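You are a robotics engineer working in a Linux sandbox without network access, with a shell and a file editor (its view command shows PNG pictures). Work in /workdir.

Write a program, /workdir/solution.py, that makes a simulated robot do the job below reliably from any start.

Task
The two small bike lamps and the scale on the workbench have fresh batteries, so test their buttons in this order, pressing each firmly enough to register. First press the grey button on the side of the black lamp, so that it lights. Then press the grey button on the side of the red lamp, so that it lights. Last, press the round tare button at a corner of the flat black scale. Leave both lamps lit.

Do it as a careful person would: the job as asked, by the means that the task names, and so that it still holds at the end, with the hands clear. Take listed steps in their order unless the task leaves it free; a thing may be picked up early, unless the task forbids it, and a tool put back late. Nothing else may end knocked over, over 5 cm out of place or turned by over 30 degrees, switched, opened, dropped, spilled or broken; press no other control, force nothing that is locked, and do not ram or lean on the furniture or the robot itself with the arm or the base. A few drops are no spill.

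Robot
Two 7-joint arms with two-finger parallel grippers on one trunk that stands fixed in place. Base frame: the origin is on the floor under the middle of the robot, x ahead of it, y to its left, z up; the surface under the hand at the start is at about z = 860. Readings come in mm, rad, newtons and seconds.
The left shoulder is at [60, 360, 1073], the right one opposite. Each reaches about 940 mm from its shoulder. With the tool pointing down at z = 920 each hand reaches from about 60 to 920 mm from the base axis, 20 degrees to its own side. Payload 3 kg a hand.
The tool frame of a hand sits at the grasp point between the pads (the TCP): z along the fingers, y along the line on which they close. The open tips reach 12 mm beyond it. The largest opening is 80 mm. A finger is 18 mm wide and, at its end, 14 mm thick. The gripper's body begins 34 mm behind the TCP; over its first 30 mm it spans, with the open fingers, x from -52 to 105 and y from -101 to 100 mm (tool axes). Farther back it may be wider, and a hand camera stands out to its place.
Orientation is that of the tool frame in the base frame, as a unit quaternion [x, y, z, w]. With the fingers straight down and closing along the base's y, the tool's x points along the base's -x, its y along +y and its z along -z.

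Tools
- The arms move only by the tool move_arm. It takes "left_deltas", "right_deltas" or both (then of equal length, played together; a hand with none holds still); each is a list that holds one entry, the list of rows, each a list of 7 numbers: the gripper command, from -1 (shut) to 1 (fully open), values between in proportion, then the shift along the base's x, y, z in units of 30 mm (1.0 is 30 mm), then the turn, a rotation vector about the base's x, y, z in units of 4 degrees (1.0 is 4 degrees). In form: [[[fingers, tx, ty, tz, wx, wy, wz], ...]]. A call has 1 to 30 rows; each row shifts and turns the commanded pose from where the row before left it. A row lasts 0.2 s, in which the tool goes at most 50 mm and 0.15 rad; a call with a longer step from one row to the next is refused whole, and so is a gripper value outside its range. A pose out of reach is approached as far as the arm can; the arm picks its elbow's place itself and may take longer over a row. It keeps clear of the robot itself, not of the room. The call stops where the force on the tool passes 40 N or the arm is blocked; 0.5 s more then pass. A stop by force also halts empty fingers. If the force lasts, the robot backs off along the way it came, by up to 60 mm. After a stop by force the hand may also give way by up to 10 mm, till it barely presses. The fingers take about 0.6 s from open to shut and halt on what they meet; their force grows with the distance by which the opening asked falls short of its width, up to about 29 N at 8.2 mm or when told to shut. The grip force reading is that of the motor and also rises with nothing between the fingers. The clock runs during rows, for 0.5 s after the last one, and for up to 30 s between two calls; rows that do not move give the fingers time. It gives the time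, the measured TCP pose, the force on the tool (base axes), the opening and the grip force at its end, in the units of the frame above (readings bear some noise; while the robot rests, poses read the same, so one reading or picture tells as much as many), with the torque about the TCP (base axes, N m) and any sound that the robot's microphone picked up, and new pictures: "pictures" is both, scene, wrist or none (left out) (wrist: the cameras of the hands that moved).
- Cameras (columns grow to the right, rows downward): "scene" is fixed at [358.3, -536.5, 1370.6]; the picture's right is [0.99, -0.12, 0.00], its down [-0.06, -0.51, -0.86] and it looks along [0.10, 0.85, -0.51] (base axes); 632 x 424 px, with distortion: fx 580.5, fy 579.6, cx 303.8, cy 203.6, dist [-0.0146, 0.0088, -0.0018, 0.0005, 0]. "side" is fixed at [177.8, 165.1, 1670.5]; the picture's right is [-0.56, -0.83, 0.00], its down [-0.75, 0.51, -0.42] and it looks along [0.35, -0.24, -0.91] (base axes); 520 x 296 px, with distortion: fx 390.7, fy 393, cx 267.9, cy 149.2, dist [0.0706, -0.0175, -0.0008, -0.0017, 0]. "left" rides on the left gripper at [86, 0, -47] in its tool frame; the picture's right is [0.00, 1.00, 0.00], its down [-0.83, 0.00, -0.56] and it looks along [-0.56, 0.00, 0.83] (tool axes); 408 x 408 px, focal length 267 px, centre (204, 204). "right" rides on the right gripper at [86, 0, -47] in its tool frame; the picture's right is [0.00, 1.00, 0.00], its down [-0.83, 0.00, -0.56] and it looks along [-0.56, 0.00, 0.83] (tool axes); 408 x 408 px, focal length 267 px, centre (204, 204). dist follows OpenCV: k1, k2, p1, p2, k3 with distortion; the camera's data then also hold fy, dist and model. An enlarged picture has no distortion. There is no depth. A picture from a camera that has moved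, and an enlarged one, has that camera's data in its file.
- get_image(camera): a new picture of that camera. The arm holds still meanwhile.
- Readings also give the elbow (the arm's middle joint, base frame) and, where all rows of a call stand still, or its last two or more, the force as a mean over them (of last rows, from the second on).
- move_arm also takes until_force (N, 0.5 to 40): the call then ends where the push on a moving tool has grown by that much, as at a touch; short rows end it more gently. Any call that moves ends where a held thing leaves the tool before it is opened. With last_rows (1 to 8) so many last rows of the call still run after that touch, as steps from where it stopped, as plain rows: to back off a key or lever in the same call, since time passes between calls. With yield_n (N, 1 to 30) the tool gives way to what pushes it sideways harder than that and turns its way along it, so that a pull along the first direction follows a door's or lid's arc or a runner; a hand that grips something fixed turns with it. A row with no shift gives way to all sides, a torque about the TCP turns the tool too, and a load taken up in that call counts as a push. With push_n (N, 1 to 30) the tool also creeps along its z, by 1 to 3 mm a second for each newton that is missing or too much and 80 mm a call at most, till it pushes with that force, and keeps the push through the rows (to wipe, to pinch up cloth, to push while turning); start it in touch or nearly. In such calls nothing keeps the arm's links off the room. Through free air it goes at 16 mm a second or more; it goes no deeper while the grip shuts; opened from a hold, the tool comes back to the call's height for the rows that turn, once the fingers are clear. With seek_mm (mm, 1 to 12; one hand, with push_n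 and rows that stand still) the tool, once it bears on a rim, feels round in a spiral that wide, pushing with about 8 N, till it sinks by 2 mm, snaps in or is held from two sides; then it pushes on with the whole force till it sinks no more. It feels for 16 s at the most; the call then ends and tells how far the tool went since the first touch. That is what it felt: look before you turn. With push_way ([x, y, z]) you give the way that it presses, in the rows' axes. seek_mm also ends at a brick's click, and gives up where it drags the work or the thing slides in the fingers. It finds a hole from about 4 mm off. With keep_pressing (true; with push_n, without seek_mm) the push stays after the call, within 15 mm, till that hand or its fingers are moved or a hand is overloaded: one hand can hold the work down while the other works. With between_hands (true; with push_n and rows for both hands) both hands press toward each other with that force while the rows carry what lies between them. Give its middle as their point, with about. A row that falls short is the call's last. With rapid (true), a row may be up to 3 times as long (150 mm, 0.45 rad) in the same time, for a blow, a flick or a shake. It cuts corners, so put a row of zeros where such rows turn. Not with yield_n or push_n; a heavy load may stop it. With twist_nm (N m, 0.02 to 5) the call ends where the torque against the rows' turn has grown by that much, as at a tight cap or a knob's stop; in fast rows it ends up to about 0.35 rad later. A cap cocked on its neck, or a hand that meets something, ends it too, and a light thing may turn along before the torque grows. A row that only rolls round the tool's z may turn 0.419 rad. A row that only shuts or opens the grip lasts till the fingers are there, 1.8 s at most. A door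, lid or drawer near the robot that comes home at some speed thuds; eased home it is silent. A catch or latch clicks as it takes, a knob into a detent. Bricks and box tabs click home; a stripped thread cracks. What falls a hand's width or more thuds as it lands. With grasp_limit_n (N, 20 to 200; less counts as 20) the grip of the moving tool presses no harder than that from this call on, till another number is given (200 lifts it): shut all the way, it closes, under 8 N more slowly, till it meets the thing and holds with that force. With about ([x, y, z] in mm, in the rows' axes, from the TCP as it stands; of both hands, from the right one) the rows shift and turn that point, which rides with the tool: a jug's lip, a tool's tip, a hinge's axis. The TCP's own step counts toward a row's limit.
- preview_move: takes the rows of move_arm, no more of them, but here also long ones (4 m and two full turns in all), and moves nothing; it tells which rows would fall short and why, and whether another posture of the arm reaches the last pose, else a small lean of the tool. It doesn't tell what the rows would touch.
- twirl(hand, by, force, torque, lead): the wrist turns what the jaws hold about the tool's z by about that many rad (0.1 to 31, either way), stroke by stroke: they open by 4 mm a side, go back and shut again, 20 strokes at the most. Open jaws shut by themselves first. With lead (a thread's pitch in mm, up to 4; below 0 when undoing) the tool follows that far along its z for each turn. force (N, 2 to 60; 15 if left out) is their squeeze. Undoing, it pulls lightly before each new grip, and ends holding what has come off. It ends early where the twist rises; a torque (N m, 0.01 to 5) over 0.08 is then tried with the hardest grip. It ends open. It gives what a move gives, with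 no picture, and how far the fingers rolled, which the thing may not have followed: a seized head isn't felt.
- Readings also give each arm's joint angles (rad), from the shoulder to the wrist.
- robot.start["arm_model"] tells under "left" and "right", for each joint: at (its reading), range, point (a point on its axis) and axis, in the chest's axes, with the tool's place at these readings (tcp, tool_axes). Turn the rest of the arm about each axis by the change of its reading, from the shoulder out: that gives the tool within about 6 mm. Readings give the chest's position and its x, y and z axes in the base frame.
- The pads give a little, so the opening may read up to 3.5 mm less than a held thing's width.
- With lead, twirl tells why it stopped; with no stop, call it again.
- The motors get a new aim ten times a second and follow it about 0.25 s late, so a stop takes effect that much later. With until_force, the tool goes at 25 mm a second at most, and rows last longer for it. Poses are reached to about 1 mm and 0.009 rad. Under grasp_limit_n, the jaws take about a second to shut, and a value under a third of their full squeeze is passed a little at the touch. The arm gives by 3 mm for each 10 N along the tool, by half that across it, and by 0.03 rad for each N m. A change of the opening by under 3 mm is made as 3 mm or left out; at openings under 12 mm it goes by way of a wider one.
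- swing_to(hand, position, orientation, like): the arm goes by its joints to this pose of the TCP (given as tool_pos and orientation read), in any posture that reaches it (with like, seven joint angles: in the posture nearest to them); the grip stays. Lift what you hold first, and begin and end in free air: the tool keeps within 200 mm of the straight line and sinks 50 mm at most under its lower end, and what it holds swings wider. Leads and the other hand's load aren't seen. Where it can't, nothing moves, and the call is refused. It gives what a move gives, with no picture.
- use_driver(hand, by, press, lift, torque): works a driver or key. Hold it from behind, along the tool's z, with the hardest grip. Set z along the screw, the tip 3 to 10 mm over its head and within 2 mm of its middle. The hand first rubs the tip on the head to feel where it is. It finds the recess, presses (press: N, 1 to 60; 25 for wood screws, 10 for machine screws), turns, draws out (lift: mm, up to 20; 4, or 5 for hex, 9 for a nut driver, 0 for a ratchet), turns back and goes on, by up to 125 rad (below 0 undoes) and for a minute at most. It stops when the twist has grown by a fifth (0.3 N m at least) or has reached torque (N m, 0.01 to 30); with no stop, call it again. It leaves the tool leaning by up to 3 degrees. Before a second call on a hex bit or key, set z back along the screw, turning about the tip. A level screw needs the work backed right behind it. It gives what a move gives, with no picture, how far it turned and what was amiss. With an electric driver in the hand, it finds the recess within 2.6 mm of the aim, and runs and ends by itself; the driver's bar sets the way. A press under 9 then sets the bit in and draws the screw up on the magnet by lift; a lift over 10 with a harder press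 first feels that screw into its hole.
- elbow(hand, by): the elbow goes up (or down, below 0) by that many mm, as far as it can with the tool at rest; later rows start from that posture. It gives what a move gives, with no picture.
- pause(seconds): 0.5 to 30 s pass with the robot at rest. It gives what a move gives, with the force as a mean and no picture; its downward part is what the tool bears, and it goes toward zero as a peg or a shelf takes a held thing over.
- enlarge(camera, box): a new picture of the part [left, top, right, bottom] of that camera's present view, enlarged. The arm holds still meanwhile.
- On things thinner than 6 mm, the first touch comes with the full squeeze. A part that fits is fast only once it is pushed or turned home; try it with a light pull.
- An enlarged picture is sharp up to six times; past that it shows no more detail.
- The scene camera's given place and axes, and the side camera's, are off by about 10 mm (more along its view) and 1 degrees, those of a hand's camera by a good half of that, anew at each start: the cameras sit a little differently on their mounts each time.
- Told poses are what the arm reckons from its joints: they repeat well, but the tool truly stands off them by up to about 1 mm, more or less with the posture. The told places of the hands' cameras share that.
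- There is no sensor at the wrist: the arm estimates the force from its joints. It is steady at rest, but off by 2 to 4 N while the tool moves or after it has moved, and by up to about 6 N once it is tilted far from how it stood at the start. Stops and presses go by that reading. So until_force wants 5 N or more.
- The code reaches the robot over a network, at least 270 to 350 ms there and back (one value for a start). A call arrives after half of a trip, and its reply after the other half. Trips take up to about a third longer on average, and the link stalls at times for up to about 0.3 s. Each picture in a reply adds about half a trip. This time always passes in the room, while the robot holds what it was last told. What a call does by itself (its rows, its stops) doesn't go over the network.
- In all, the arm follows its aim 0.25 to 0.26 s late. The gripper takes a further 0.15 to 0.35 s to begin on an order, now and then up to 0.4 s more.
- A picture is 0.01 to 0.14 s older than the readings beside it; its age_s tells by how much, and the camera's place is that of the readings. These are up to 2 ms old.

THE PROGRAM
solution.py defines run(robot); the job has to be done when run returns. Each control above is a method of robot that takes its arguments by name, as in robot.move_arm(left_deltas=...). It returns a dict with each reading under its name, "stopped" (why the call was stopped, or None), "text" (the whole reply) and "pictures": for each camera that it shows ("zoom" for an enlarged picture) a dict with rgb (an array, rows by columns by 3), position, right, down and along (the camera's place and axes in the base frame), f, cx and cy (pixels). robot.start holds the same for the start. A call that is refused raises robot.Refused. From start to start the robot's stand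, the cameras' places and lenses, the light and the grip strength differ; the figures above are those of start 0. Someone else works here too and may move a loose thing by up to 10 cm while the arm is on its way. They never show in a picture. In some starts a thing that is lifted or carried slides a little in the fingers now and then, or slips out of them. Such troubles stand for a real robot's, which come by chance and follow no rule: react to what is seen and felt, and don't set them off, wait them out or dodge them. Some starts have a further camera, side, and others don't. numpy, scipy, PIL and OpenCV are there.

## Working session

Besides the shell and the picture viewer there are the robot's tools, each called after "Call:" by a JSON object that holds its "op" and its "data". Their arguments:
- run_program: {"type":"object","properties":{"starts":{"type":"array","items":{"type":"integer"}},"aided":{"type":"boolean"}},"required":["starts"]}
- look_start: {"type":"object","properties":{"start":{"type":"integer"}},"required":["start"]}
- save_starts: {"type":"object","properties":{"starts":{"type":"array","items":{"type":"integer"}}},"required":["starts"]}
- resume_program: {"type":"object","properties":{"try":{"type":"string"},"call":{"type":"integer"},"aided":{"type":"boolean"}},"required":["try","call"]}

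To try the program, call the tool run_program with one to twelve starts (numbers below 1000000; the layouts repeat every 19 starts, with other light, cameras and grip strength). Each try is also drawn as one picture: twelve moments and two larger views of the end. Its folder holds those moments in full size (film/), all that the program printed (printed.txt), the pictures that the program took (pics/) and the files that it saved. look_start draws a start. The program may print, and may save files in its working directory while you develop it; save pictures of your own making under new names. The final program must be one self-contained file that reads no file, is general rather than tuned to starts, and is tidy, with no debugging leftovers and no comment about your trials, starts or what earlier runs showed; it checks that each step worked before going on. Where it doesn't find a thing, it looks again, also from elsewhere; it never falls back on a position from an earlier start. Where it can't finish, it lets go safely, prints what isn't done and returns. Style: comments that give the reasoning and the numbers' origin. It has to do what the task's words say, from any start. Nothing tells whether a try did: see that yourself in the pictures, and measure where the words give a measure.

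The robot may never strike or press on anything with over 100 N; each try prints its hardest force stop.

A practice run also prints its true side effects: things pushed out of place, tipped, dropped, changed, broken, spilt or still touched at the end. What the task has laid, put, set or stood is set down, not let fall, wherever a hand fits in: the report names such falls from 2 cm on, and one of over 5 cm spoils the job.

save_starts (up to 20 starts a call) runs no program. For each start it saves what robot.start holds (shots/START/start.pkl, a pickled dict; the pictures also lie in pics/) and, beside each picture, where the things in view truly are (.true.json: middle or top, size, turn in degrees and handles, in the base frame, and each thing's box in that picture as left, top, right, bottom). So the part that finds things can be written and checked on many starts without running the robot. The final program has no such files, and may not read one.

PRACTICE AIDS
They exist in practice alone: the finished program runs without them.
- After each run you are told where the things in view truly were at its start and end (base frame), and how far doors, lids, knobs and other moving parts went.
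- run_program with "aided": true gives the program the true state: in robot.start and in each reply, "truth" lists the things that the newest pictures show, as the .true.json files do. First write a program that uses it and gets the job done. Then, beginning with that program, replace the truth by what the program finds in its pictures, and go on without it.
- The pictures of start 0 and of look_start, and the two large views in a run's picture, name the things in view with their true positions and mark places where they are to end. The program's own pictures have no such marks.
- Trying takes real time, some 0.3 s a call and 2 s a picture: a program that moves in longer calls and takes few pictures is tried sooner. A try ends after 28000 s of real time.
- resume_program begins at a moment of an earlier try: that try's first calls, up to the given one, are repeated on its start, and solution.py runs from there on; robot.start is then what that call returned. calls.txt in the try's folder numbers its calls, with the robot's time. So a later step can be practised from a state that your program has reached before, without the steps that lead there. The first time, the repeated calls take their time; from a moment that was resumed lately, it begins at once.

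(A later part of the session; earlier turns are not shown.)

```bash
cd /workdir && cat dev/collect.py && cat dev/cycles.py && cat dev/mont.py
```

```text
import numpy as np, cv2, pickle
from scipy.spatial.transform import Rotation as Rot

def unit(v):
    v=np.asarray(v,float); return v/np.linalg.norm(v)
def frame(z,x):
    z=unit(z); x=np.asarray(x,float); x=unit(x-z*(x@z)); return np.column_stack([x,np.cross(z,x),z])
class Bot:
    def __init__(s,robot):
        s.r=robot; s.last=robot.start; s.grip={'left':1.,'right':1.}; s.n=0
    def pose(s,h):
        return np.array(s.last[h+'_tool_pos'],float), Rot.from_quat(s.last[h+'_orientation']).as_matrix()
    def rows(s,h,p,R=None,grip=None,step=35.,turn=0.12):
        p0,R0=s.pose(h)
        if grip is not None: s.grip[h]=grip
        d=np.asarray(p,float)-p0
        w=np.zeros(3) if R is None else Rot.from_matrix(R@R0.T).as_rotvec()
        n=int(max(1,np.ceil(np.linalg.norm(d)/step),np.ceil(np.linalg.norm(w)/turn)))
        return [[s.grip[h],*(d/n/30),*(np.degrees(w)/n/4)]]*n
    def go(s,h,p,R=None,grip=None,step=35.,turn=0.12,**kw):
        rows=s.rows(h,p,R,grip,step,turn)
        for i in range(0,len(rows),30):
            s.last=s.r.move_arm(**{h+'_deltas':[[list(map(float,r)) for r in rows[i:i+30]]]},**kw)
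            if s.last['stopped']: break
        p1,R1=s.pose(h)
        print('go',h,np.round(p,1),'->',p1,'rot err',None if R is None else round(np.degrees(Rot.from_matrix(R@R1.T).magnitude()),2),'F',s.last[h+'_wrist_force'],'open',s.last[h+'_opening'],s.last[h+'_grasp_force'],s.last['stopped'],s.last['clock'])
        return s.last
    def save(s,name,pic):
        pickle.dump(pic,open(name+'.pkl','wb'))
def truth(rep):
    T=rep['truth']
    return T
def look_from(target,dirv,dist,up):
    a=unit(dirv)
    up=np.asarray(up,float); u=unit(up-a*(up@a))   # side on which the camera sits
    x=-0.563*a+0.8265*u; z=0.8265*a+0.563*u
    R=frame(z,x)
    cam=np.asarray(target)-a*dist
    return cam-R@np.array([86,0,-47.]),R
def project(pic,P):
    d=np.asarray(P,float)-pic['position']
    z=d@pic['along']
    return np.stack([pic['cx']+pic['f']*(d@pic['right'])/z,pic['cy']+pic.get('fy',pic['f'])*(d@pic['down'])/z],-1)
def zoom_at(robot,cam,P,size):
    pic=robot.get_image(camera=cam)['pictures'][cam]
    c=project(pic,P); half=size/2*pic['f']/((np.asarray(P)-pic['position'])@pic['along'])
    H,W=pic['rgb'].shape[:2]
    box=[int(max(0,c[0]-half)),int(max(0,c[1]-half)),int(min(W,c[0]+half)),int(min(H,c[1]+half))]
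    return robot.enlarge(camera=cam,box=box)['pictures']['zoom']
LOG=[]
def things(rep):
    T=rep['truth']; T=T if isinstance(T,list) else T['things']
    return {t['name']:t for t in T}
KN={}
def snap(b,robot,h,tag,box=None):
    r=robot.get_image(camera=h) if box is None else robot.enlarge(camera=h,box=box)
    pic=r['pictures'][h if box is None else 'zoom']
    T=things(r)
    for n,t in T.items():
        if n in KN and 'centre' in t and (np.linalg.norm(np.subtract(t['centre'],KN[n]['centre']))>4) :
            print('MOVED',tag,b.last['clock'],n,KN[n]['centre'],KN[n].get('yaw'),'->',t['centre'],t.get('yaw'))
        KN[n]=t
    LOG.append(dict(tag=tag,hand=h,pic=pic,pose=b.pose(h),opening=b.last[h+'_opening'],truth=dict(KN),seen=list(T)))
    return pic
def zoom(b,robot,h,tag,pic,P,size):
    c=project(pic,P); half=size/2*pic['f']/((np.asarray(P)-pic['position'])@pic['along'])
    half=min(half,200); c=np.clip(c,half,408-half)
    return snap(b,robot,h,tag,[int(c[0]-half),int(c[1]-half),int(c[0]+half),int(c[1]+half)])
def lamp(name,side):
    t=KN[name+' bike lamp']; c=np.array(t['centre'])
    a=np.radians(t['yaw']+90); u=np.array([np.cos(a),np.sin(a),0]); v=np.cross([0,0,1],u)
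    return c+1.5*u, frame([0,0,-1],side*v)
def run(robot):
    b=Bot(robot)
    KN.update(things(robot.start))
    for h in ('left','right'):
        LOG.append(dict(tag='start',hand=h,pic=robot.start['pictures'][h],pose=b.pose(h),opening=79.9,truth=dict(KN),seen=list(KN)))
    D=frame([0,0,-1],[-1,0,0])
    S={'left':1,'right':-1}; O={'left':'right','right':'left'}
    park=lambda h:b.go(h,[430,S[h]*450,1150],D)
    park('left'); snap(b,robot,'left','park')
    park('right'); snap(b,robot,'right','park')
    b.go('right',[480,-30,1150],D); pic=snap(b,robot,'right','survey')
    for n in ('front','rear'): zoom(b,robot,'right','surveyzoom_'+n,pic,KN[n+' bike lamp']['centre'],140)
    for name in ('front','rear'):
        h='left' if KN[name+' bike lamp']['centre'][1]>20 else 'right'
        if abs(b.pose(O[h])[0][1])<400: park(O[h])
        for k in range(4):
            g,R=lamp(name,S[h])
            b.go(h,[g[0],g[1],1020],R); snap(b,robot,h,'hover_'+name)
            if np.linalg.norm(lamp(name,S[h])[0]-g)>3: continue
            b.go(h,[g[0],g[1],975],R); snap(b,robot,h,'low_'+name)
            if np.linalg.norm(lamp(name,S[h])[0]-g)>3: continue
            b.go(h,[g[0],g[1],918],R,until_force=8); snap(b,robot,h,'down_'+name)
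            if np.linalg.norm(lamp(name,S[h])[0]-g)>3:
                b.go(h,[g[0],g[1],1020],R); continue
            break
        b.go(h,b.pose(h)[0],None,grip=0.1,grasp_limit_n=20)
        print([l for l in b.last['text'].split('\n') if 'heard' in l],b.last.keys())
        b.go(h,b.pose(h)[0],None,grip=1)
        b.go(h,[g[0],g[1],975],R); snap(b,robot,h,'lowlit_'+name)
        b.go(h,[g[0],g[1],1020],R); snap(b,robot,h,'hoverlit_'+name)
    park('right')
    h='left'
    b.go(h,[480,150,1150],D); pic=snap(b,robot,h,'survey_scale')
    for k in range(4):
        c=np.array(KN['kitchen scale tare button']['centre'])
        b.go(h,c+[0,20,120],D,grip=-1); robot.pause(seconds=0.5); snap(b,robot,h,'hover_tare')
        if np.linalg.norm(KN['kitchen scale tare button']['centre']-c)>3: continue
        b.go(h,c+[0,0,45],D); snap(b,robot,h,'low_tare')
        if np.linalg.norm(KN['kitchen scale tare button']['centre']-c)>3: continue
        break
    b.go(h,c+[0,0,20],D)
    b.go(h,c+[0,0,4],D,step=1.0,until_force=14)
    print([l for l in b.last['text'].split('\n') if 'heard' in l])
    snap(b,robot,h,'press_tare'); print(KN['kitchen scale tare button'])
    b.go(h,c+[0,20,120],D); snap(b,robot,h,'hoverlit_tare')
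    b.go(h,[480,0,1150],D,grip=1); robot.pause(seconds=0.5); snap(b,robot,h,'surveylit')
    pickle.dump(LOG,open('log.pkl','wb'))
import numpy as np, cv2, pickle
from scipy.spatial.transform import Rotation as Rot

VERB=False
def unit(v):
    v=np.asarray(v,float); return v/np.linalg.norm(v)
def frame(z,x):
    z=unit(z); x=np.asarray(x,float); x=unit(x-z*(x@z)); return np.column_stack([x,np.cross(z,x),z])
class Bot:
    def __init__(s,robot):
        s.r=robot; s.last=robot.start; s.grip={'left':1.,'right':1.}; s.n=0
    def pose(s,h):
        return np.array(s.last[h+'_tool_pos'],float), Rot.from_quat(s.last[h+'_orientation']).as_matrix()
    def rows(s,h,p,R=None,grip=None,step=35.,turn=0.12):
        p0,R0=s.pose(h)
        if grip is not None: s.grip[h]=grip
        d=np.asarray(p,float)-p0
        w=np.zeros(3) if R is None else Rot.from_matrix(R@R0.T).as_rotvec()
        n=int(max(1,np.ceil(np.linalg.norm(d)/step),np.ceil(np.linalg.norm(w)/turn)))
        return [[s.grip[h],*(d/n/30),*(np.degrees(w)/n/4)]]*n
    def go(s,h,p,R=None,grip=None,step=35.,turn=0.12,**kw):
        rows=s.rows(h,p,R,grip,step,turn)
        for i in range(0,len(rows),30):
            s.last=s.r.move_arm(**{h+'_deltas':[[list(map(float,r)) for r in rows[i:i+30]]]},**kw)
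            if s.last['stopped']: break
        p1,R1=s.pose(h)
        if VERB: print('go',h,np.round(p,1),'->',p1,'rot err',None if R is None else round(np.degrees(Rot.from_matrix(R@R1.T).magnitude()),2),'F',s.last[h+'_wrist_force'],'open',s.last[h+'_opening'],s.last[h+'_grasp_force'],s.last['stopped'],s.last['clock'])
        return s.last
    def save(s,name,pic):
        pickle.dump(pic,open(name+'.pkl','wb'))
def truth(rep):
    T=rep['truth']
    return T
def look_from(target,dirv,dist,up):
    a=unit(dirv)
    up=np.asarray(up,float); u=unit(up-a*(up@a))   # side on which the camera sits
    x=-0.563*a+0.8265*u; z=0.8265*a+0.563*u
    R=frame(z,x)
    cam=np.asarray(target)-a*dist
    return cam-R@np.array([86,0,-47.]),R
def project(pic,P):
    d=np.asarray(P,float)-pic['position']
    z=d@pic['along']
    return np.stack([pic['cx']+pic['f']*(d@pic['right'])/z,pic['cy']+pic.get('fy',pic['f'])*(d@pic['down'])/z],-1)
def zoom_at(robot,cam,P,size):
    pic=robot.get_image(camera=cam)['pictures'][cam]
    c=project(pic,P); half=size/2*pic['f']/((np.asarray(P)-pic['position'])@pic['along'])
    H,W=pic['rgb'].shape[:2]
    box=[int(max(0,c[0]-half)),int(max(0,c[1]-half)),int(min(W,c[0]+half)),int(min(H,c[1]+half))]
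    return robot.enlarge(camera=cam,box=box)['pictures']['zoom']
def lampt(r,n):
    T=r['truth']; T=T if isinstance(T,list) else T['things']
    return [t for t in T if t['name']==n+' bike lamp'][0]
def jaws(b,h,ops,**kw):
    b.last=b.r.move_arm(**{h+'_deltas':[[[o/40-1,0,0,0,0,0,0] for o in ops]]},**kw); b.grip[h]=ops[-1]/40-1
    return b.last
def pose(t,s,roll,z,back=0,lat=0,sides=False):
    c=np.array(t['centre']); a=np.radians(t['yaw']+90); u=np.array([np.cos(a),np.sin(a),0]); v=np.cross([0,0,1],u)
    if sides:
        p=c-9.5*u; p[2]=z; return p,frame([0,0,-1],-u)
    R=frame([0,0,-1],s*v)
    R=Rot.from_rotvec(-s*u*np.radians(roll)).as_matrix()@R
    p=c+1.0*u+lat*v; p[2]=z
    return p-R[:,2]*back,R
def series(b,h,n,name,N,cl,op,pre,t):
    s=1 if h=='left' else -1
    p,R=pose(t,s,0,920)
    b.go(h,p+[0,0,90],R,grip=1); t=lampt(b.r.get_image(camera=h),n)
    b.go(h,p,R,step=12); f0=b.last[h+'_wrist_force'][2]
    b.go(h,p-[0,0,12],R,step=1,until_force=6); zt=b.pose(h)[0][2]
    print(name,'touch',zt,b.last[h+'_wrist_force'],f0,b.last['stopped'] is not None)
    if b.last['stopped'] is None: return t
    out=[]
    for k in range(N):
        b.go(h,b.pose(h)[0]+[0,0,4],R)
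        p,R=pose(t,s,0,zt+3); p[0]+=(-1,0,1)[k%3]
        b.go(h,p,R); b.go(h,p-[0,0,3+pre],R); fz=b.last[h+'_wrist_force'][2]
        r=jaws(b,h,cl,grasp_limit_n=20); t1=lampt(r,n)
        r2=jaws(b,h,op); t=lampt(r2,n); d=np.subtract(t['centre'],t1['centre'])
        out.append(f"{fz:.0f}N{(r.get('heard') or '-')[0]}{(r2.get('heard') or '-')[0]}{d[0]:+.0f}"+(f"y{d[1]:+.0f}" if abs(d[1])>0.5 else '')+(f"t{t1['tilt']},{t['tilt']}" if t['tilt'] or t1['tilt'] else '')+('!' if r['stopped'] or r2['stopped'] else ''))
        if t['tilt']>8: out.append('tilted'); break
    print(name,' '.join(out))
    jaws(b,h,[80]); b.go(h,p+[0,0,90],R)
    return t
def run(robot):
    b=Bot(robot)
    D=frame([0,0,-1],[-1,0,0])
    b.go('left',[430,450,1150])
    t=lampt(robot.start,'rear')
    t=series(b,'right','rear','fast pre2',30,[60,48],[76],2,t)
    b.go('right',[430,-450,1150],D)
    t=lampt(robot.start,'front')
    t=series(b,'left','front','step pre2',30,[60,48],[56.5,60,72],2,t)
import cv2,glob,numpy as np,sys
def mont(fs,out,cols=4,size=408):
    ims=[]
    for f in fs:
        i=cv2.imread(f); s=size/max(i.shape[:2]); i=cv2.resize(i,None,fx=s,fy=s,interpolation=cv2.INTER_CUBIC if s>1 else cv2.INTER_AREA)
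        t=np.zeros((size,size,3),np.uint8); t[:i.shape[0],:i.shape[1]]=i[:size,:size]
        cv2.putText(t,'/'.join(f.split('/')[-3::2])[:40],(3,14),0,.45,(0,255,255),1)
        ims.append(t)
    while len(ims)%cols: ims.append(np.zeros_like(ims[0]))
    cv2.imwrite(out,np.vstack([np.hstack(ims[i:i+cols]) for i in range(0,len(ims),cols)]))
if __name__=='__main__':
    mont(sys.argv[4:],sys.argv[1],int(sys.argv[2]),int(sys.argv[3]))
```

```bash
cd /workdir && cat > dev/data.py <<'EOF'
import pickle,glob,numpy as np,cv2
def load():
    D={}
    for s in range(1,13):
        D[s]=pickle.load(open(f'/workdir/runs/005_start{s}/log.pkl','rb'))
    return D
def get(D,s,tag,k=0):
    L=[e for e in D[s] if e['tag']==tag]
    return L[k] if len(L)>k else None
def sheet(ims,out,cols=4,size=None,labels=None):
    o=[]
    for i,im in enumerate(ims):
        im=np.ascontiguousarray(im)
        if im.ndim==2: im=np.dstack([im]*3)
        im=im.astype(np.uint8)
        if size: 
            s=size/max(im.shape[:2]); im=cv2.resize(im,None,fx=s,fy=s,interpolation=cv2.INTER_CUBIC if s>1 else cv2.INTER_AREA)
        im=im[:,:,::-1].copy()
        if labels: cv2.putText(im,str(labels[i]),(3,14),0,.45,(0,255,255),1)
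        o.append(im)
    H=max(i.shape[0] for i in o); W=max(i.shape[1] for i in o)
    o=[np.pad(i,((0,H-i.shape[0]),(0,W-i.shape[1]),(0,0))) for i in o]
    while len(o)%cols: o.append(np.zeros_like(o[0]))
    cv2.imwrite(out,np.vstack([np.hstack(o[i:i+cols]) for i in range(0,len(o),cols)]))
EOF
cd dev && python3 -c "
from data import *
D=load()
print([e['tag'] for e in D[1]])
sheet([get(D,s,'survey')['pic']['rgb'] for s in range(1,13)],'../view/a.png',4,408,list(range(1,13)))
print(get(D,1,'survey')['truth'])
print({k:v for k,v in get(D,1,'survey')['pic'].items() if k!='rgb'})
"
```

```text
['start', 'start', 'park', 'park', 'survey', 'surveyzoom_front', 'surveyzoom_rear', 'hover_front', 'low_front', 'down_front', 'lowlit_front', 'hoverlit_front', 'hover_rear', 'low_rear', 'down_rear', 'lowlit_rear', 'hoverlit_rear', 'survey_scale', 'hover_tare', 'low_tare', 'press_tare', 'hoverlit_tare', 'surveylit']
{'front lamp button': {'name': 'front lamp button', 'centre': [605.0, -50.0, 912.0], 'handles': [[603.0, -50.0, 912.0]], 'moves': 'slides', 'axis': [1.0, 0.0, 0.0], 'now': -0.0, 'shut_open': [0.0, 2.0]}, 'rear lamp button': {'name': 'rear lamp button', 'centre': [645.0, -190.0, 912.0], 'handles': [[643.0, -190.0, 912.0]], 'moves': 'slides', 'axis': [1.0, 0.0, 0.0], 'now': -0.0, 'shut_open': [0.0, 2.0]}, 'kitchen scale tare button': {'name': 'kitchen scale tare button', 'centre': [594.0, 65.0, 879.0], 'handles': [[594.0, 65.0, 881.0]], 'moves': 'slides', 'axis': [0.0, 0.0, -1.0], 'now': -0.0, 'shut_open': [0.0, 2.0]}, 'rear bike lamp': {'name': 'rear bike lamp', 'centre': [669.0, -190.0, 904.0], 'size': [39.0, 58.0, 88.0], 'yaw': -90.0, 'tilt': 0, 'foot_top_z': [860.0, 948.0]}, 'brake lever screw': {'name': 'brake lever screw', 'centre': [773.0, 269.0, 881.0], 'moves': 'turns',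 'axis': [-0.01, 0.02, -1.0], 'pivot': [773.0, 269.0, 876.0], 'now': 0.0, 'shut_open': [-720.0, 760.0]}, 'kitchen scale': {'name': 'kitchen scale', 'centre': [680.0, 120.0, 869.0], 'size': [170.0, 220.0, 18.0], 'yaw': -90.0, 'tilt': 0, 'foot_top_z': [860.0, 879.0]}, 'brake lever arm': {'name': 'brake lever arm', 'centre': [775.0, 207.0, 867.0], 'moves': 'turns', 'axis': [0.01, -0.02, 1.0], 'pivot': [764.0, 255.0, 868.0], 'now': -0.0, 'shut_open': [0.0, 32.0]}, 'brake lever': {'name': 'brake lever', 'centre': [788.0, 273.0, 868.0], 'size': [67.0, 35.0, 16.0], 'yaw': -164.0, 'tilt': 1, 'foot_top_z': [860.0, 877.0]}, 'front bike lamp': {'name': 'front bike lamp', 'centre': [629.0, -50.0, 904.0], 'size': [39.0, 58.0, 88.0], 'yaw': -90.0, 'tilt': 0, 'foot_top_z': [860.0, 948.0]}, 'stem bolt': {'name': 'stem bolt', 'centre': [849.0, 383.0, 905.0], 'moves': 'turns', 'axis': [0.0, 0.0, -1.0], 'pivot': [849.0, 383.0, 900.0], 'now': 0.0, 'shut_open': [-720.0, 760.0]}, 'handlebar stem': {'name': 'handlebar stem', 'centre': [836.0, 444.0, 880.0], 'size': [140.0, 40.0, 40.0], 'yaw': -78.0, 'tilt': 0, 'foot_top_z': [860.0, 900.0]}, 'rack clamp bolt': {'name': 'rack clamp bolt', 'centre': [909.0, 216.0, 879.0], 'moves': 'turns', 'axis': [0.0, 0.0, -1.0], 'pivot': [909.0, 216.0, 874.0], 'now': 0.0, 'shut_open': [-720.0, 760.0]}, 'rack clamp': {'name': 'rack clamp', 'centre': [899.0, 232.0, 867.0], 'size': [55.0, 38.0, 14.0], 'yaw': -60.0, 'tilt': 0, 'foot_top_z': [860.0, 874.0]}, 'cleaning brush': {'name': 'cleaning brush', 'centre': [845.0, -190.0, 877.0], 'size': [95.0, 36.0, 34.0], 'yaw': -5.0, 'tilt': 0, 'foot_top_z': [860.0, 894.0]}, 'sanding block': {'name': 'sanding block', 'centre': [850.0, -290.0, 875.0], 'size': [110.0, 62.0, 30.0], 'yaw': 0.0, 'tilt': 0, 'foot_top_z': [860.0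, 890.0]}, 'sponge': {'name': 'sponge', 'centre': [840.0, -100.0, 876.0], 'corners': [[889.0, -78.0, 863.0], [801.0, -63.0, 863.0], [791.0, -122.0, 877.0], [879.0, -137.0, 889.0]], 'top_z': 892.0}, 'grease tin': {'name': 'grease tin', 'centre': [835.0, -410.0, 871.0], 'size': [85.0, 85.0, 22.0], 'yaw': -90.0, 'tilt': 0, 'foot_top_z': [860.0, 882.0]}}
{'position': array([ 393.6,  -29.3, 1196.1]), 'right': array([-1.0e-04,  1.0e+00, -1.9e-03]), 'down': array([0.8285, 0.0012, 0.56  ]), 'along': array([ 0.56  , -0.0015, -0.8285]), 'f': 266.7, 'cx': 204.0, 'cy': 204.0, 'age_s': 0.041}
```

View /workdir/view/a.png

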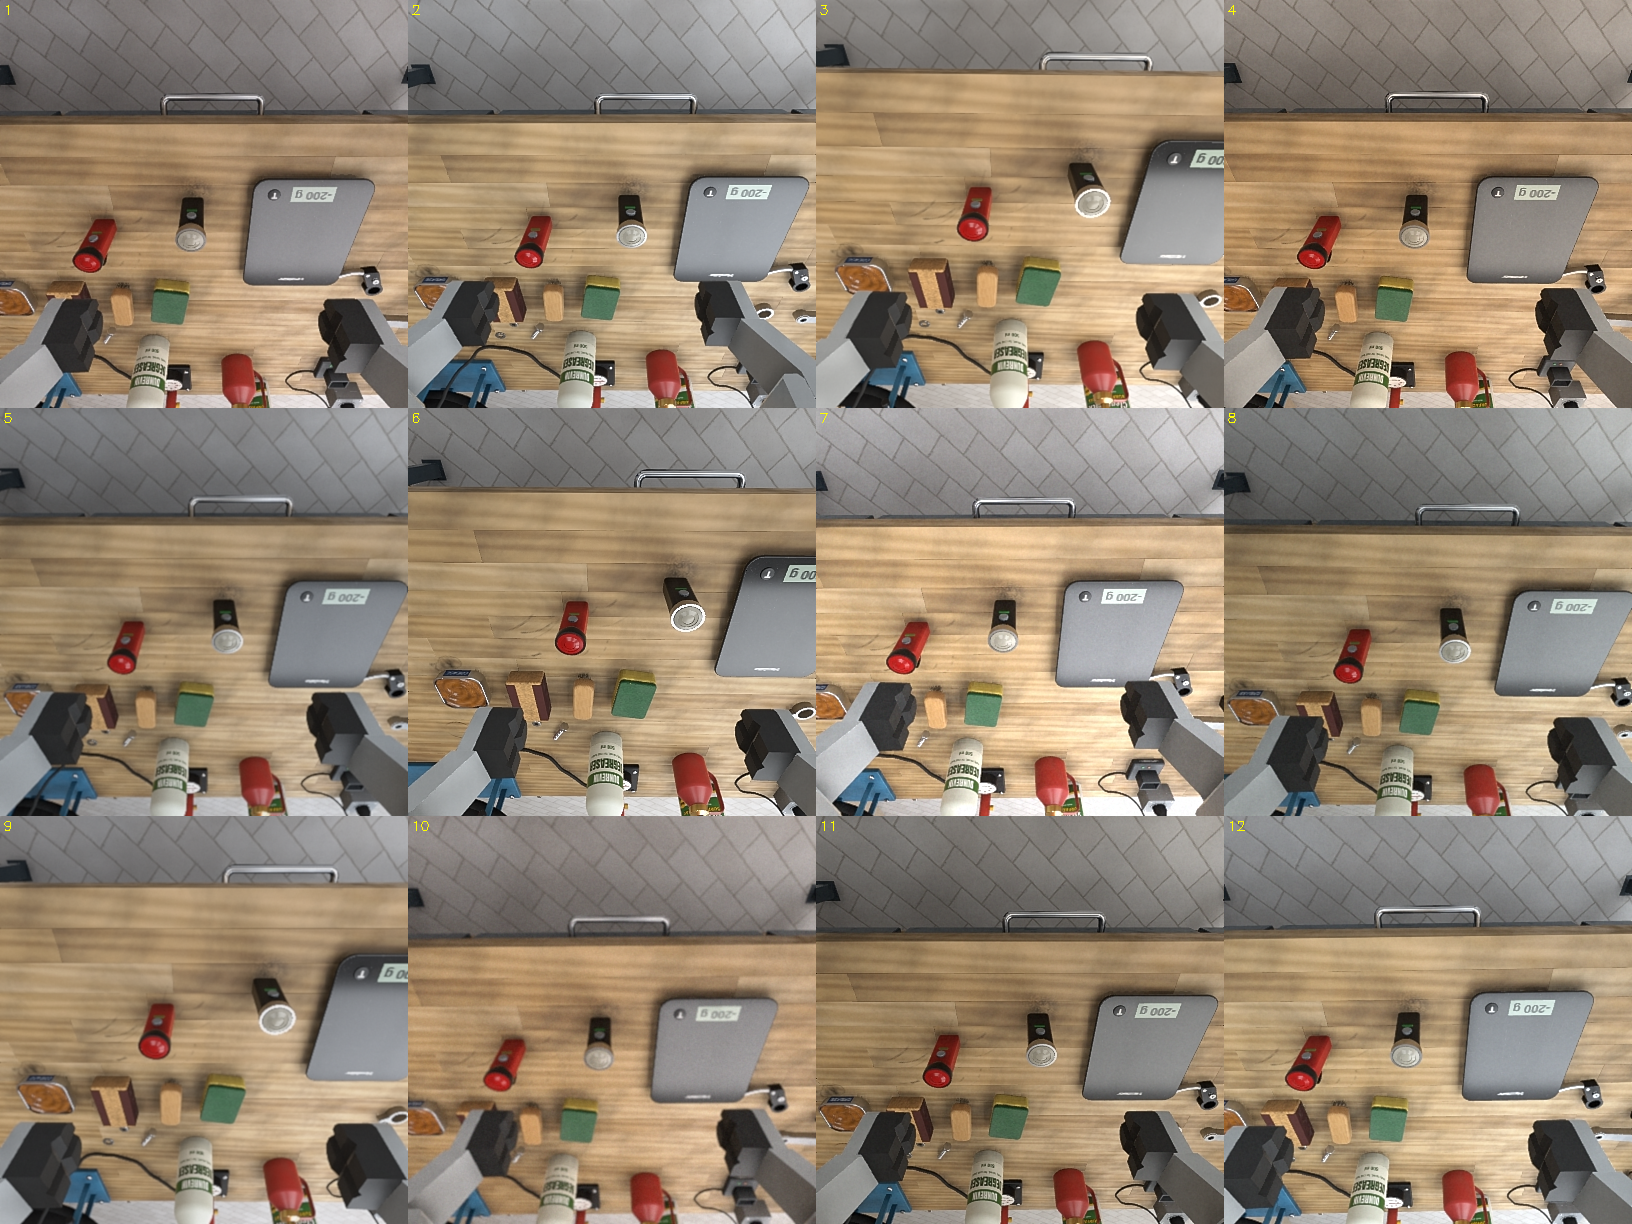

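```bash
cd /workdir/dev && python3 -c "
from data import *
D=load()
tags=['hover_front','low_front','hover_rear','low_rear']
sheet([get(D,s,t)['pic']['rgb'] for s in (1,3,10) for t in tags],'../view/a.png',4,408,[f'{s} {t}' for s in (1,3,10) for t in tags])
tags=['lowlit_front','lowlit_rear','hover_tare','hoverlit_tare']
sheet([get(D,s,t)['pic']['rgb'] for s in (1,7,10) for t in tags],'../view/b.png',4,408,[f'{s} {t}' for s in (1,7,10) for t in tags])
"
```

```text
(no output)
```

View /workdir/view/a.png

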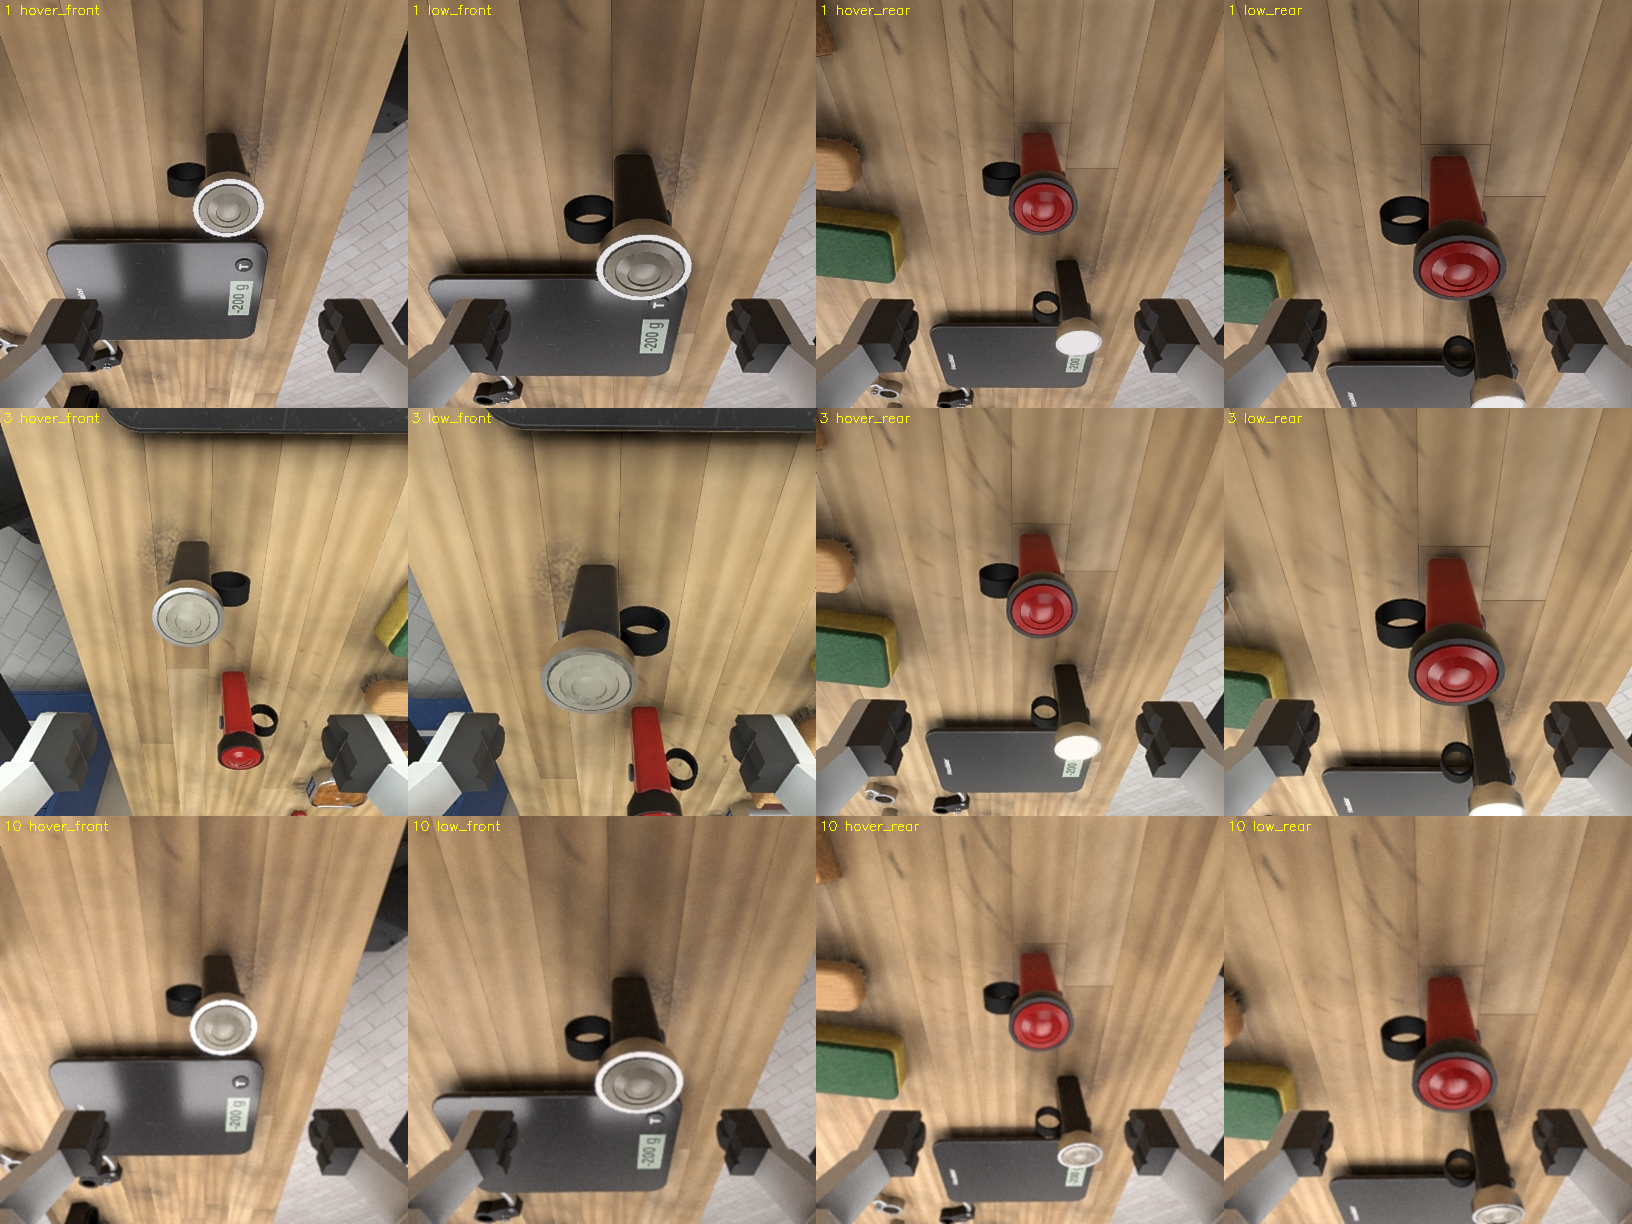

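View /workdir/view/b.png

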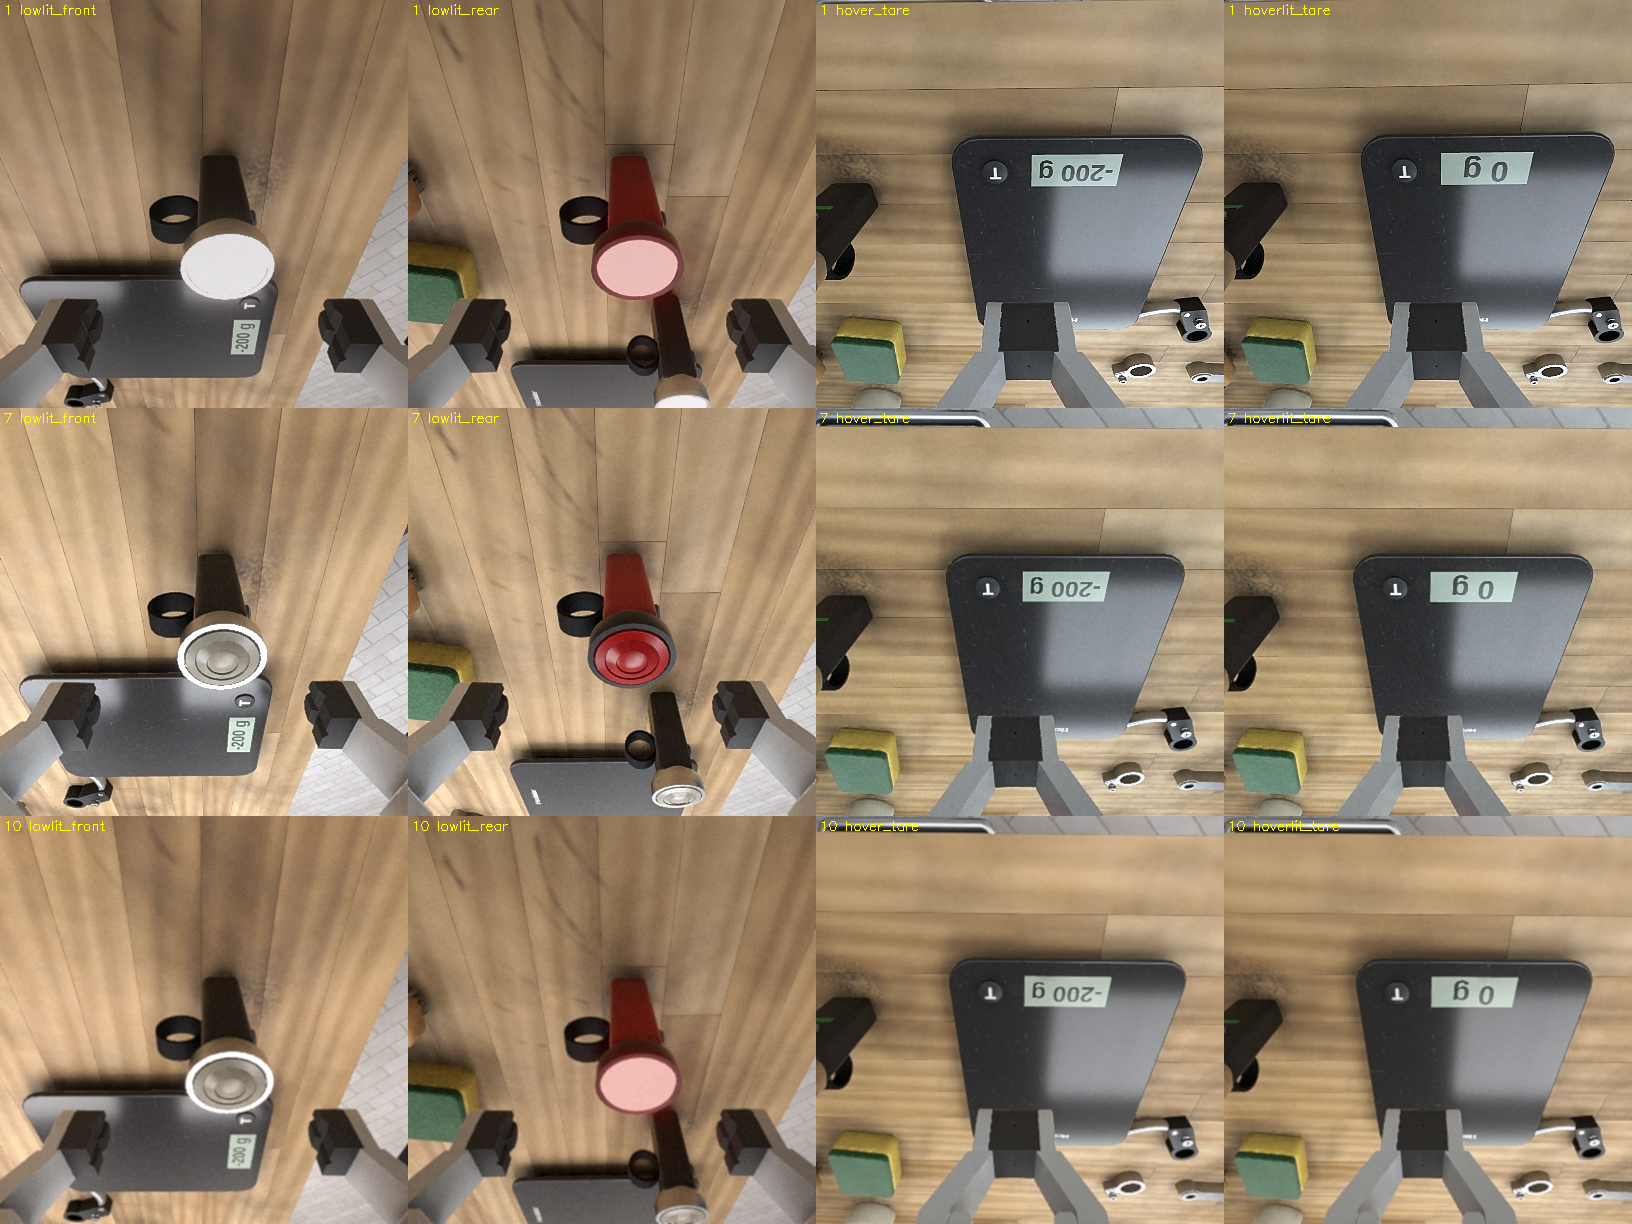

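```bash
cd /workdir/dev && grep -h -i "heard\|click" ../runs/005_start7/printed.txt | cut -c1-100; grep -c . ../runs/005_start7/calls.txt; python3 -c "
from data import *
D=load()
print(set((e['pic']['f'],e['pic']['cx'],e['pic']['cy']) for s in D for e in D[s] if 'zoom' not in e['tag']))
ims=[];lab=[]
for s in (1,6):
    a=get(D,s,'hover_rear')['pic']['rgb']; g=lambda a:(255*(a/255.)**0.6)
    ims+= [g(a[268:408,0:140]),g(a[268:408,268:408]),g(get(D,s,'hover_tare')['pic']['rgb'][268:408,134:274])]
sheet(ims,'../view/a.png',3,560)
"
```

```text
['heard: click'] dict_keys(['stopped', 'text', 'clock', 'left_tool_pos', 'left_orientation', 'left_w
['heard: click'] dict_keys(['stopped', 'text', 'clock', 'left_tool_pos', 'left_orientation', 'left_w
['heard: click']
48
{(266.7, 204.0, 204.0)}
```

View /workdir/view/a.png

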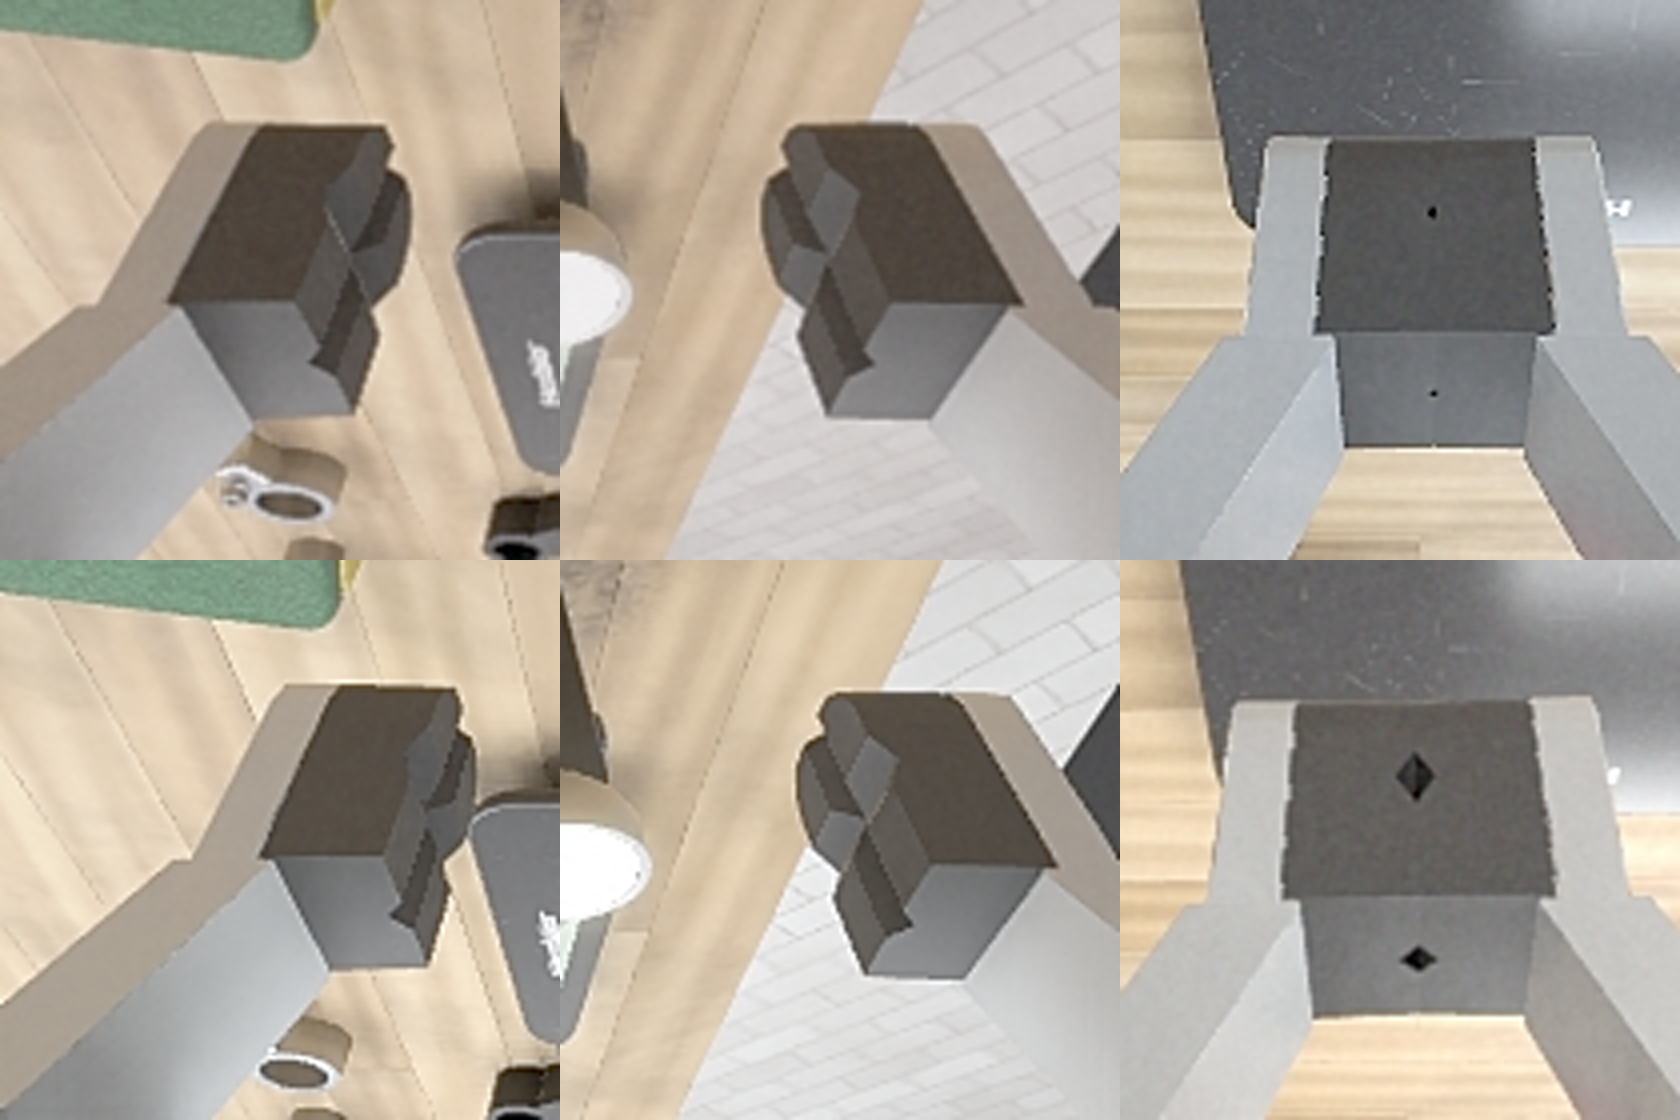

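```bash
cd /workdir/dev && cat > cal.py <<'EOF'
import numpy as np, cv2
from scipy.ndimage import map_coordinates
def sample(img, uv):
    uv=np.asarray(uv,np.float32); sh=uv.shape[:-1]
    flat=uv.reshape(-1,2); n=len(flat); w=1024; pad=(-n)%w
    flat=np.vstack([flat,np.zeros((pad,2),np.float32)]).reshape(-1,w,2)
    out=cv2.remap(img,flat,None,cv2.INTER_LINEAR,borderMode=cv2.BORDER_REPLICATE)
    return out.reshape(-1,*img.shape[2:])[:n].reshape(*sh,*img.shape[2:])
def proj(pic,d):
    z=d@pic['along']
    return np.stack([pic['cx']-.5+pic['f']*(d@pic['right'])/z,pic['cy']-.5+pic['f']*(d@pic['down'])/z],-1)
def pad_outline(opening):
    h=opening/2
    # corners going round the pad
    segs=[((6,1,12),(6,8.5,12)),((9,9,8),(9,9,-5.5)),((7,8.3,-6),(-8,8.3,-6)),((-9,7.5,-6),(-9,0.5,-6)),((-9,0,-5.5),(-9,0,-1))]
    P=[];T=[]
    for s in (1,-1):
        for a,b in segs:
            a=np.array(a,float);b=np.array(b,float)
            n=int(np.linalg.norm(b-a)/1.0)+1
            p=np.linspace(a,b,n); p[:,1]=s*(p[:,1]+h)
            t=(b-a)*[1,s,1]*s
            P.append(p);T.append(np.tile(t/np.linalg.norm(t),(n,1)))
    return np.vstack(P),np.vstack(T)
def mount_shift(pic,p,R,opening,ret=False):
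    P,T=pad_outline(opening)
    d=P@R.T+p-pic['position']
    t=proj(pic,d+0.1*T@R.T)-proj(pic,d); t/=np.linalg.norm(t,axis=1,keepdims=True)
    n=np.stack([t[:,1],-t[:,0]],1)*-1
    g=np.log(pic['rgb'].astype(np.float32).mean(2)+12)
    best=np.zeros(3)
    for reach,step,blur in ((18,1.0,1.8),(1.5,0.25,1.0)):
        gb=cv2.GaussianBlur(g,(0,0),blur)
        a=np.arange(-reach,reach+.01,step)
        S=(best+np.stack(np.meshgrid(a,a,a),-1).reshape(-1,3)).astype(np.float32)
        uv=proj(pic,d[None]-(S@R.T)[:,None])
        e=sample(gb,uv+n*blur)-sample(gb,uv-n*blur)
        sc=np.tanh(e/0.5).mean(1)
        best=S[sc.argmax()]
    if ret: return best,sc.max(),proj(pic,d-R@best),n
    return best,sc.max()
if __name__=='__main__':
    from data import *
    import time
    D=load(); ims=[]
    for s in D:
        for h in ('left','right'):
            E=[e for e in D[s] if e['hand']==h and e['opening']>79 and 'zoom' not in e['tag'] and 'down' not in e['tag']]
            t=time.time()
            r=[mount_shift(e['pic'],*e['pose'],e['opening'],True) for e in E]
            S=np.array([x[0] for x in r]); m=np.median(S,0)
            print(s,h,m,'dev',np.abs(S-m).max(1).round(1),'sc',np.round([x[1] for x in r],2).min(),round((time.time()-t)/len(E),2))
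            if s in (1,3,9) and h=='right':
                im=cv2.resize((255*(E[2]['pic']['rgb']/255.)**.6).astype(np.uint8),None,fx=4,fy=4,interpolation=cv2.INTER_CUBIC)
                for (u,v),n in zip(r[2][2],r[2][3]):
                    c=np.array([u,v])*4+1.5; cv2.line(im,tuple(c.round().astype(int)),tuple((c+n*6).round().astype(int)),(0,255,0),1); cv2.circle(im,tuple(c.round().astype(int)),1,(255,0,0),-1)
                ims+=[im[268*4:,:560],im[268*4:,-560:]]
    sheet(ims,'../view/a.png',3)
EOF
python3 cal.py
```

```text
1 left [ 2.875 -3.5   -9.375] dev [13.6 16.4 16.6 13.6] sc 0.22 0.3
1 right [-6.   -2.    0.75] dev [17.5 14.8 12.5 11.2 10.8 10.8 12.  20.5 16.2 14.8 20.5] sc 0.17 0.24
2 left [ 5.25  12.875 -0.625] dev [ 4.5  3.  17.   3. ] sc 0.19 0.28
2 right [-10.   -10.75 -11.25] dev [29.   4.   5.8  7.2 27.2 27.8  7.2  5.5 29.  29.2  5. ] sc 0.15 0.26
3 left [ 6.875  9.5   -4.625] dev [25.2  7.9  0.9 10.1 10.1  1.1 17.1 17. ] sc 0.18 0.25
3 right [ 18.  -7. -12.] dev [26.2  6.8 18.  30.   4.8  5.2 31. ] sc 0.18 0.22
4 left [-7.375  8.125 -4.   ] dev [12.5 12.4 20.8  5.6] sc 0.19 0.22
4 right [ -8.5  -13.75  -2.75] dev [ 5.5 26.2 26.8 21.8 23.2 23.   8.5  9.8 11.2 10.8  9.2] sc 0.15 0.28
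5 left [-1.75  8.75 -6.  ] dev [25.8 14.5 10.8 10. ] sc 0.17 0.25
5 right [ 17.5  -11.75  -8.5 ] dev [ 7.2 29.5  7.  10.2 19.2 18.8 10.8 35.5 31.5 30.5 31. ] sc 0.16 0.24
6 left [ 8.25   5.75  -2.375] dev [12.4  9.6 22.   7.4  7.6  6.4 20.8 13. ] sc 0.19 0.23
6 right [ -2.25 -13.5  -11.  ] dev [17.5 15.  21.2 13.8 14.5 10.  14. ] sc 0.16 0.24
7 left [ 0.625  1.75  -0.75 ] dev [13.  15.8 13.  14.5] sc 0.18 0.24
7 right [-9.75 -0.5  -4.25] dev [18.5 16.  16.2 15.  13.2 14.5 24.2 14.  15.5 15.  13.5] sc 0.15 0.25
8 left [-2.75  10.125 -5.5  ] dev [ 8.   8.  15.2 10.8] sc 0.18 0.22
8 right [ -9.5   -1.   -12.25] dev [11.5 21.2 28.5  5.  28.2 24.8  6.  14.8  8.2  7.2 15.8] sc 0.16 0.25
9 left [ 9.625  9.375 -1.625] dev [21.1 21.1  3.4  4.1  4.9  2.9 21.1 25.9] sc 0.17 0.28
9 right [ 11.    -0.75 -18.5 ] dev [ 9.2  2.8  5.   0.2  4.   0.5 10.2] sc 0.17 0.24
10 left [ 7.75  15.25   0.625] dev [ 2.6 25.8  3.8  0.6] sc 0.18 0.24
10 right [-2.25  9.5  -2.  ] dev [11.5 15.5 14.  20.5 19.8 23.8 20.8 24.2  8.8 13.  24. ] sc 0.14 0.23
11 left [-5.375  6.25  -1.375] dev [ 9.4 22.1 14.1  9.4] sc 0.22 0.24
11 right [-12.   -1.5  -9. ] dev [ 7.2 10.2 24.  11.5 15.  14.8 11.5 13.5 20.2 19.5 12.8] sc 0.17 0.27
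12 left [ -9.     12.625 -10.125] dev [ 1.1 19.8  0.6 20.6] sc 0.19 0.24
12 right [-1.5  -7.25 -7.5 ] dev [21.  21.  18.2 17.   8.2 16.2 16.2 13.  18.5 11.8 12.8] sc 0.16 0.23
```

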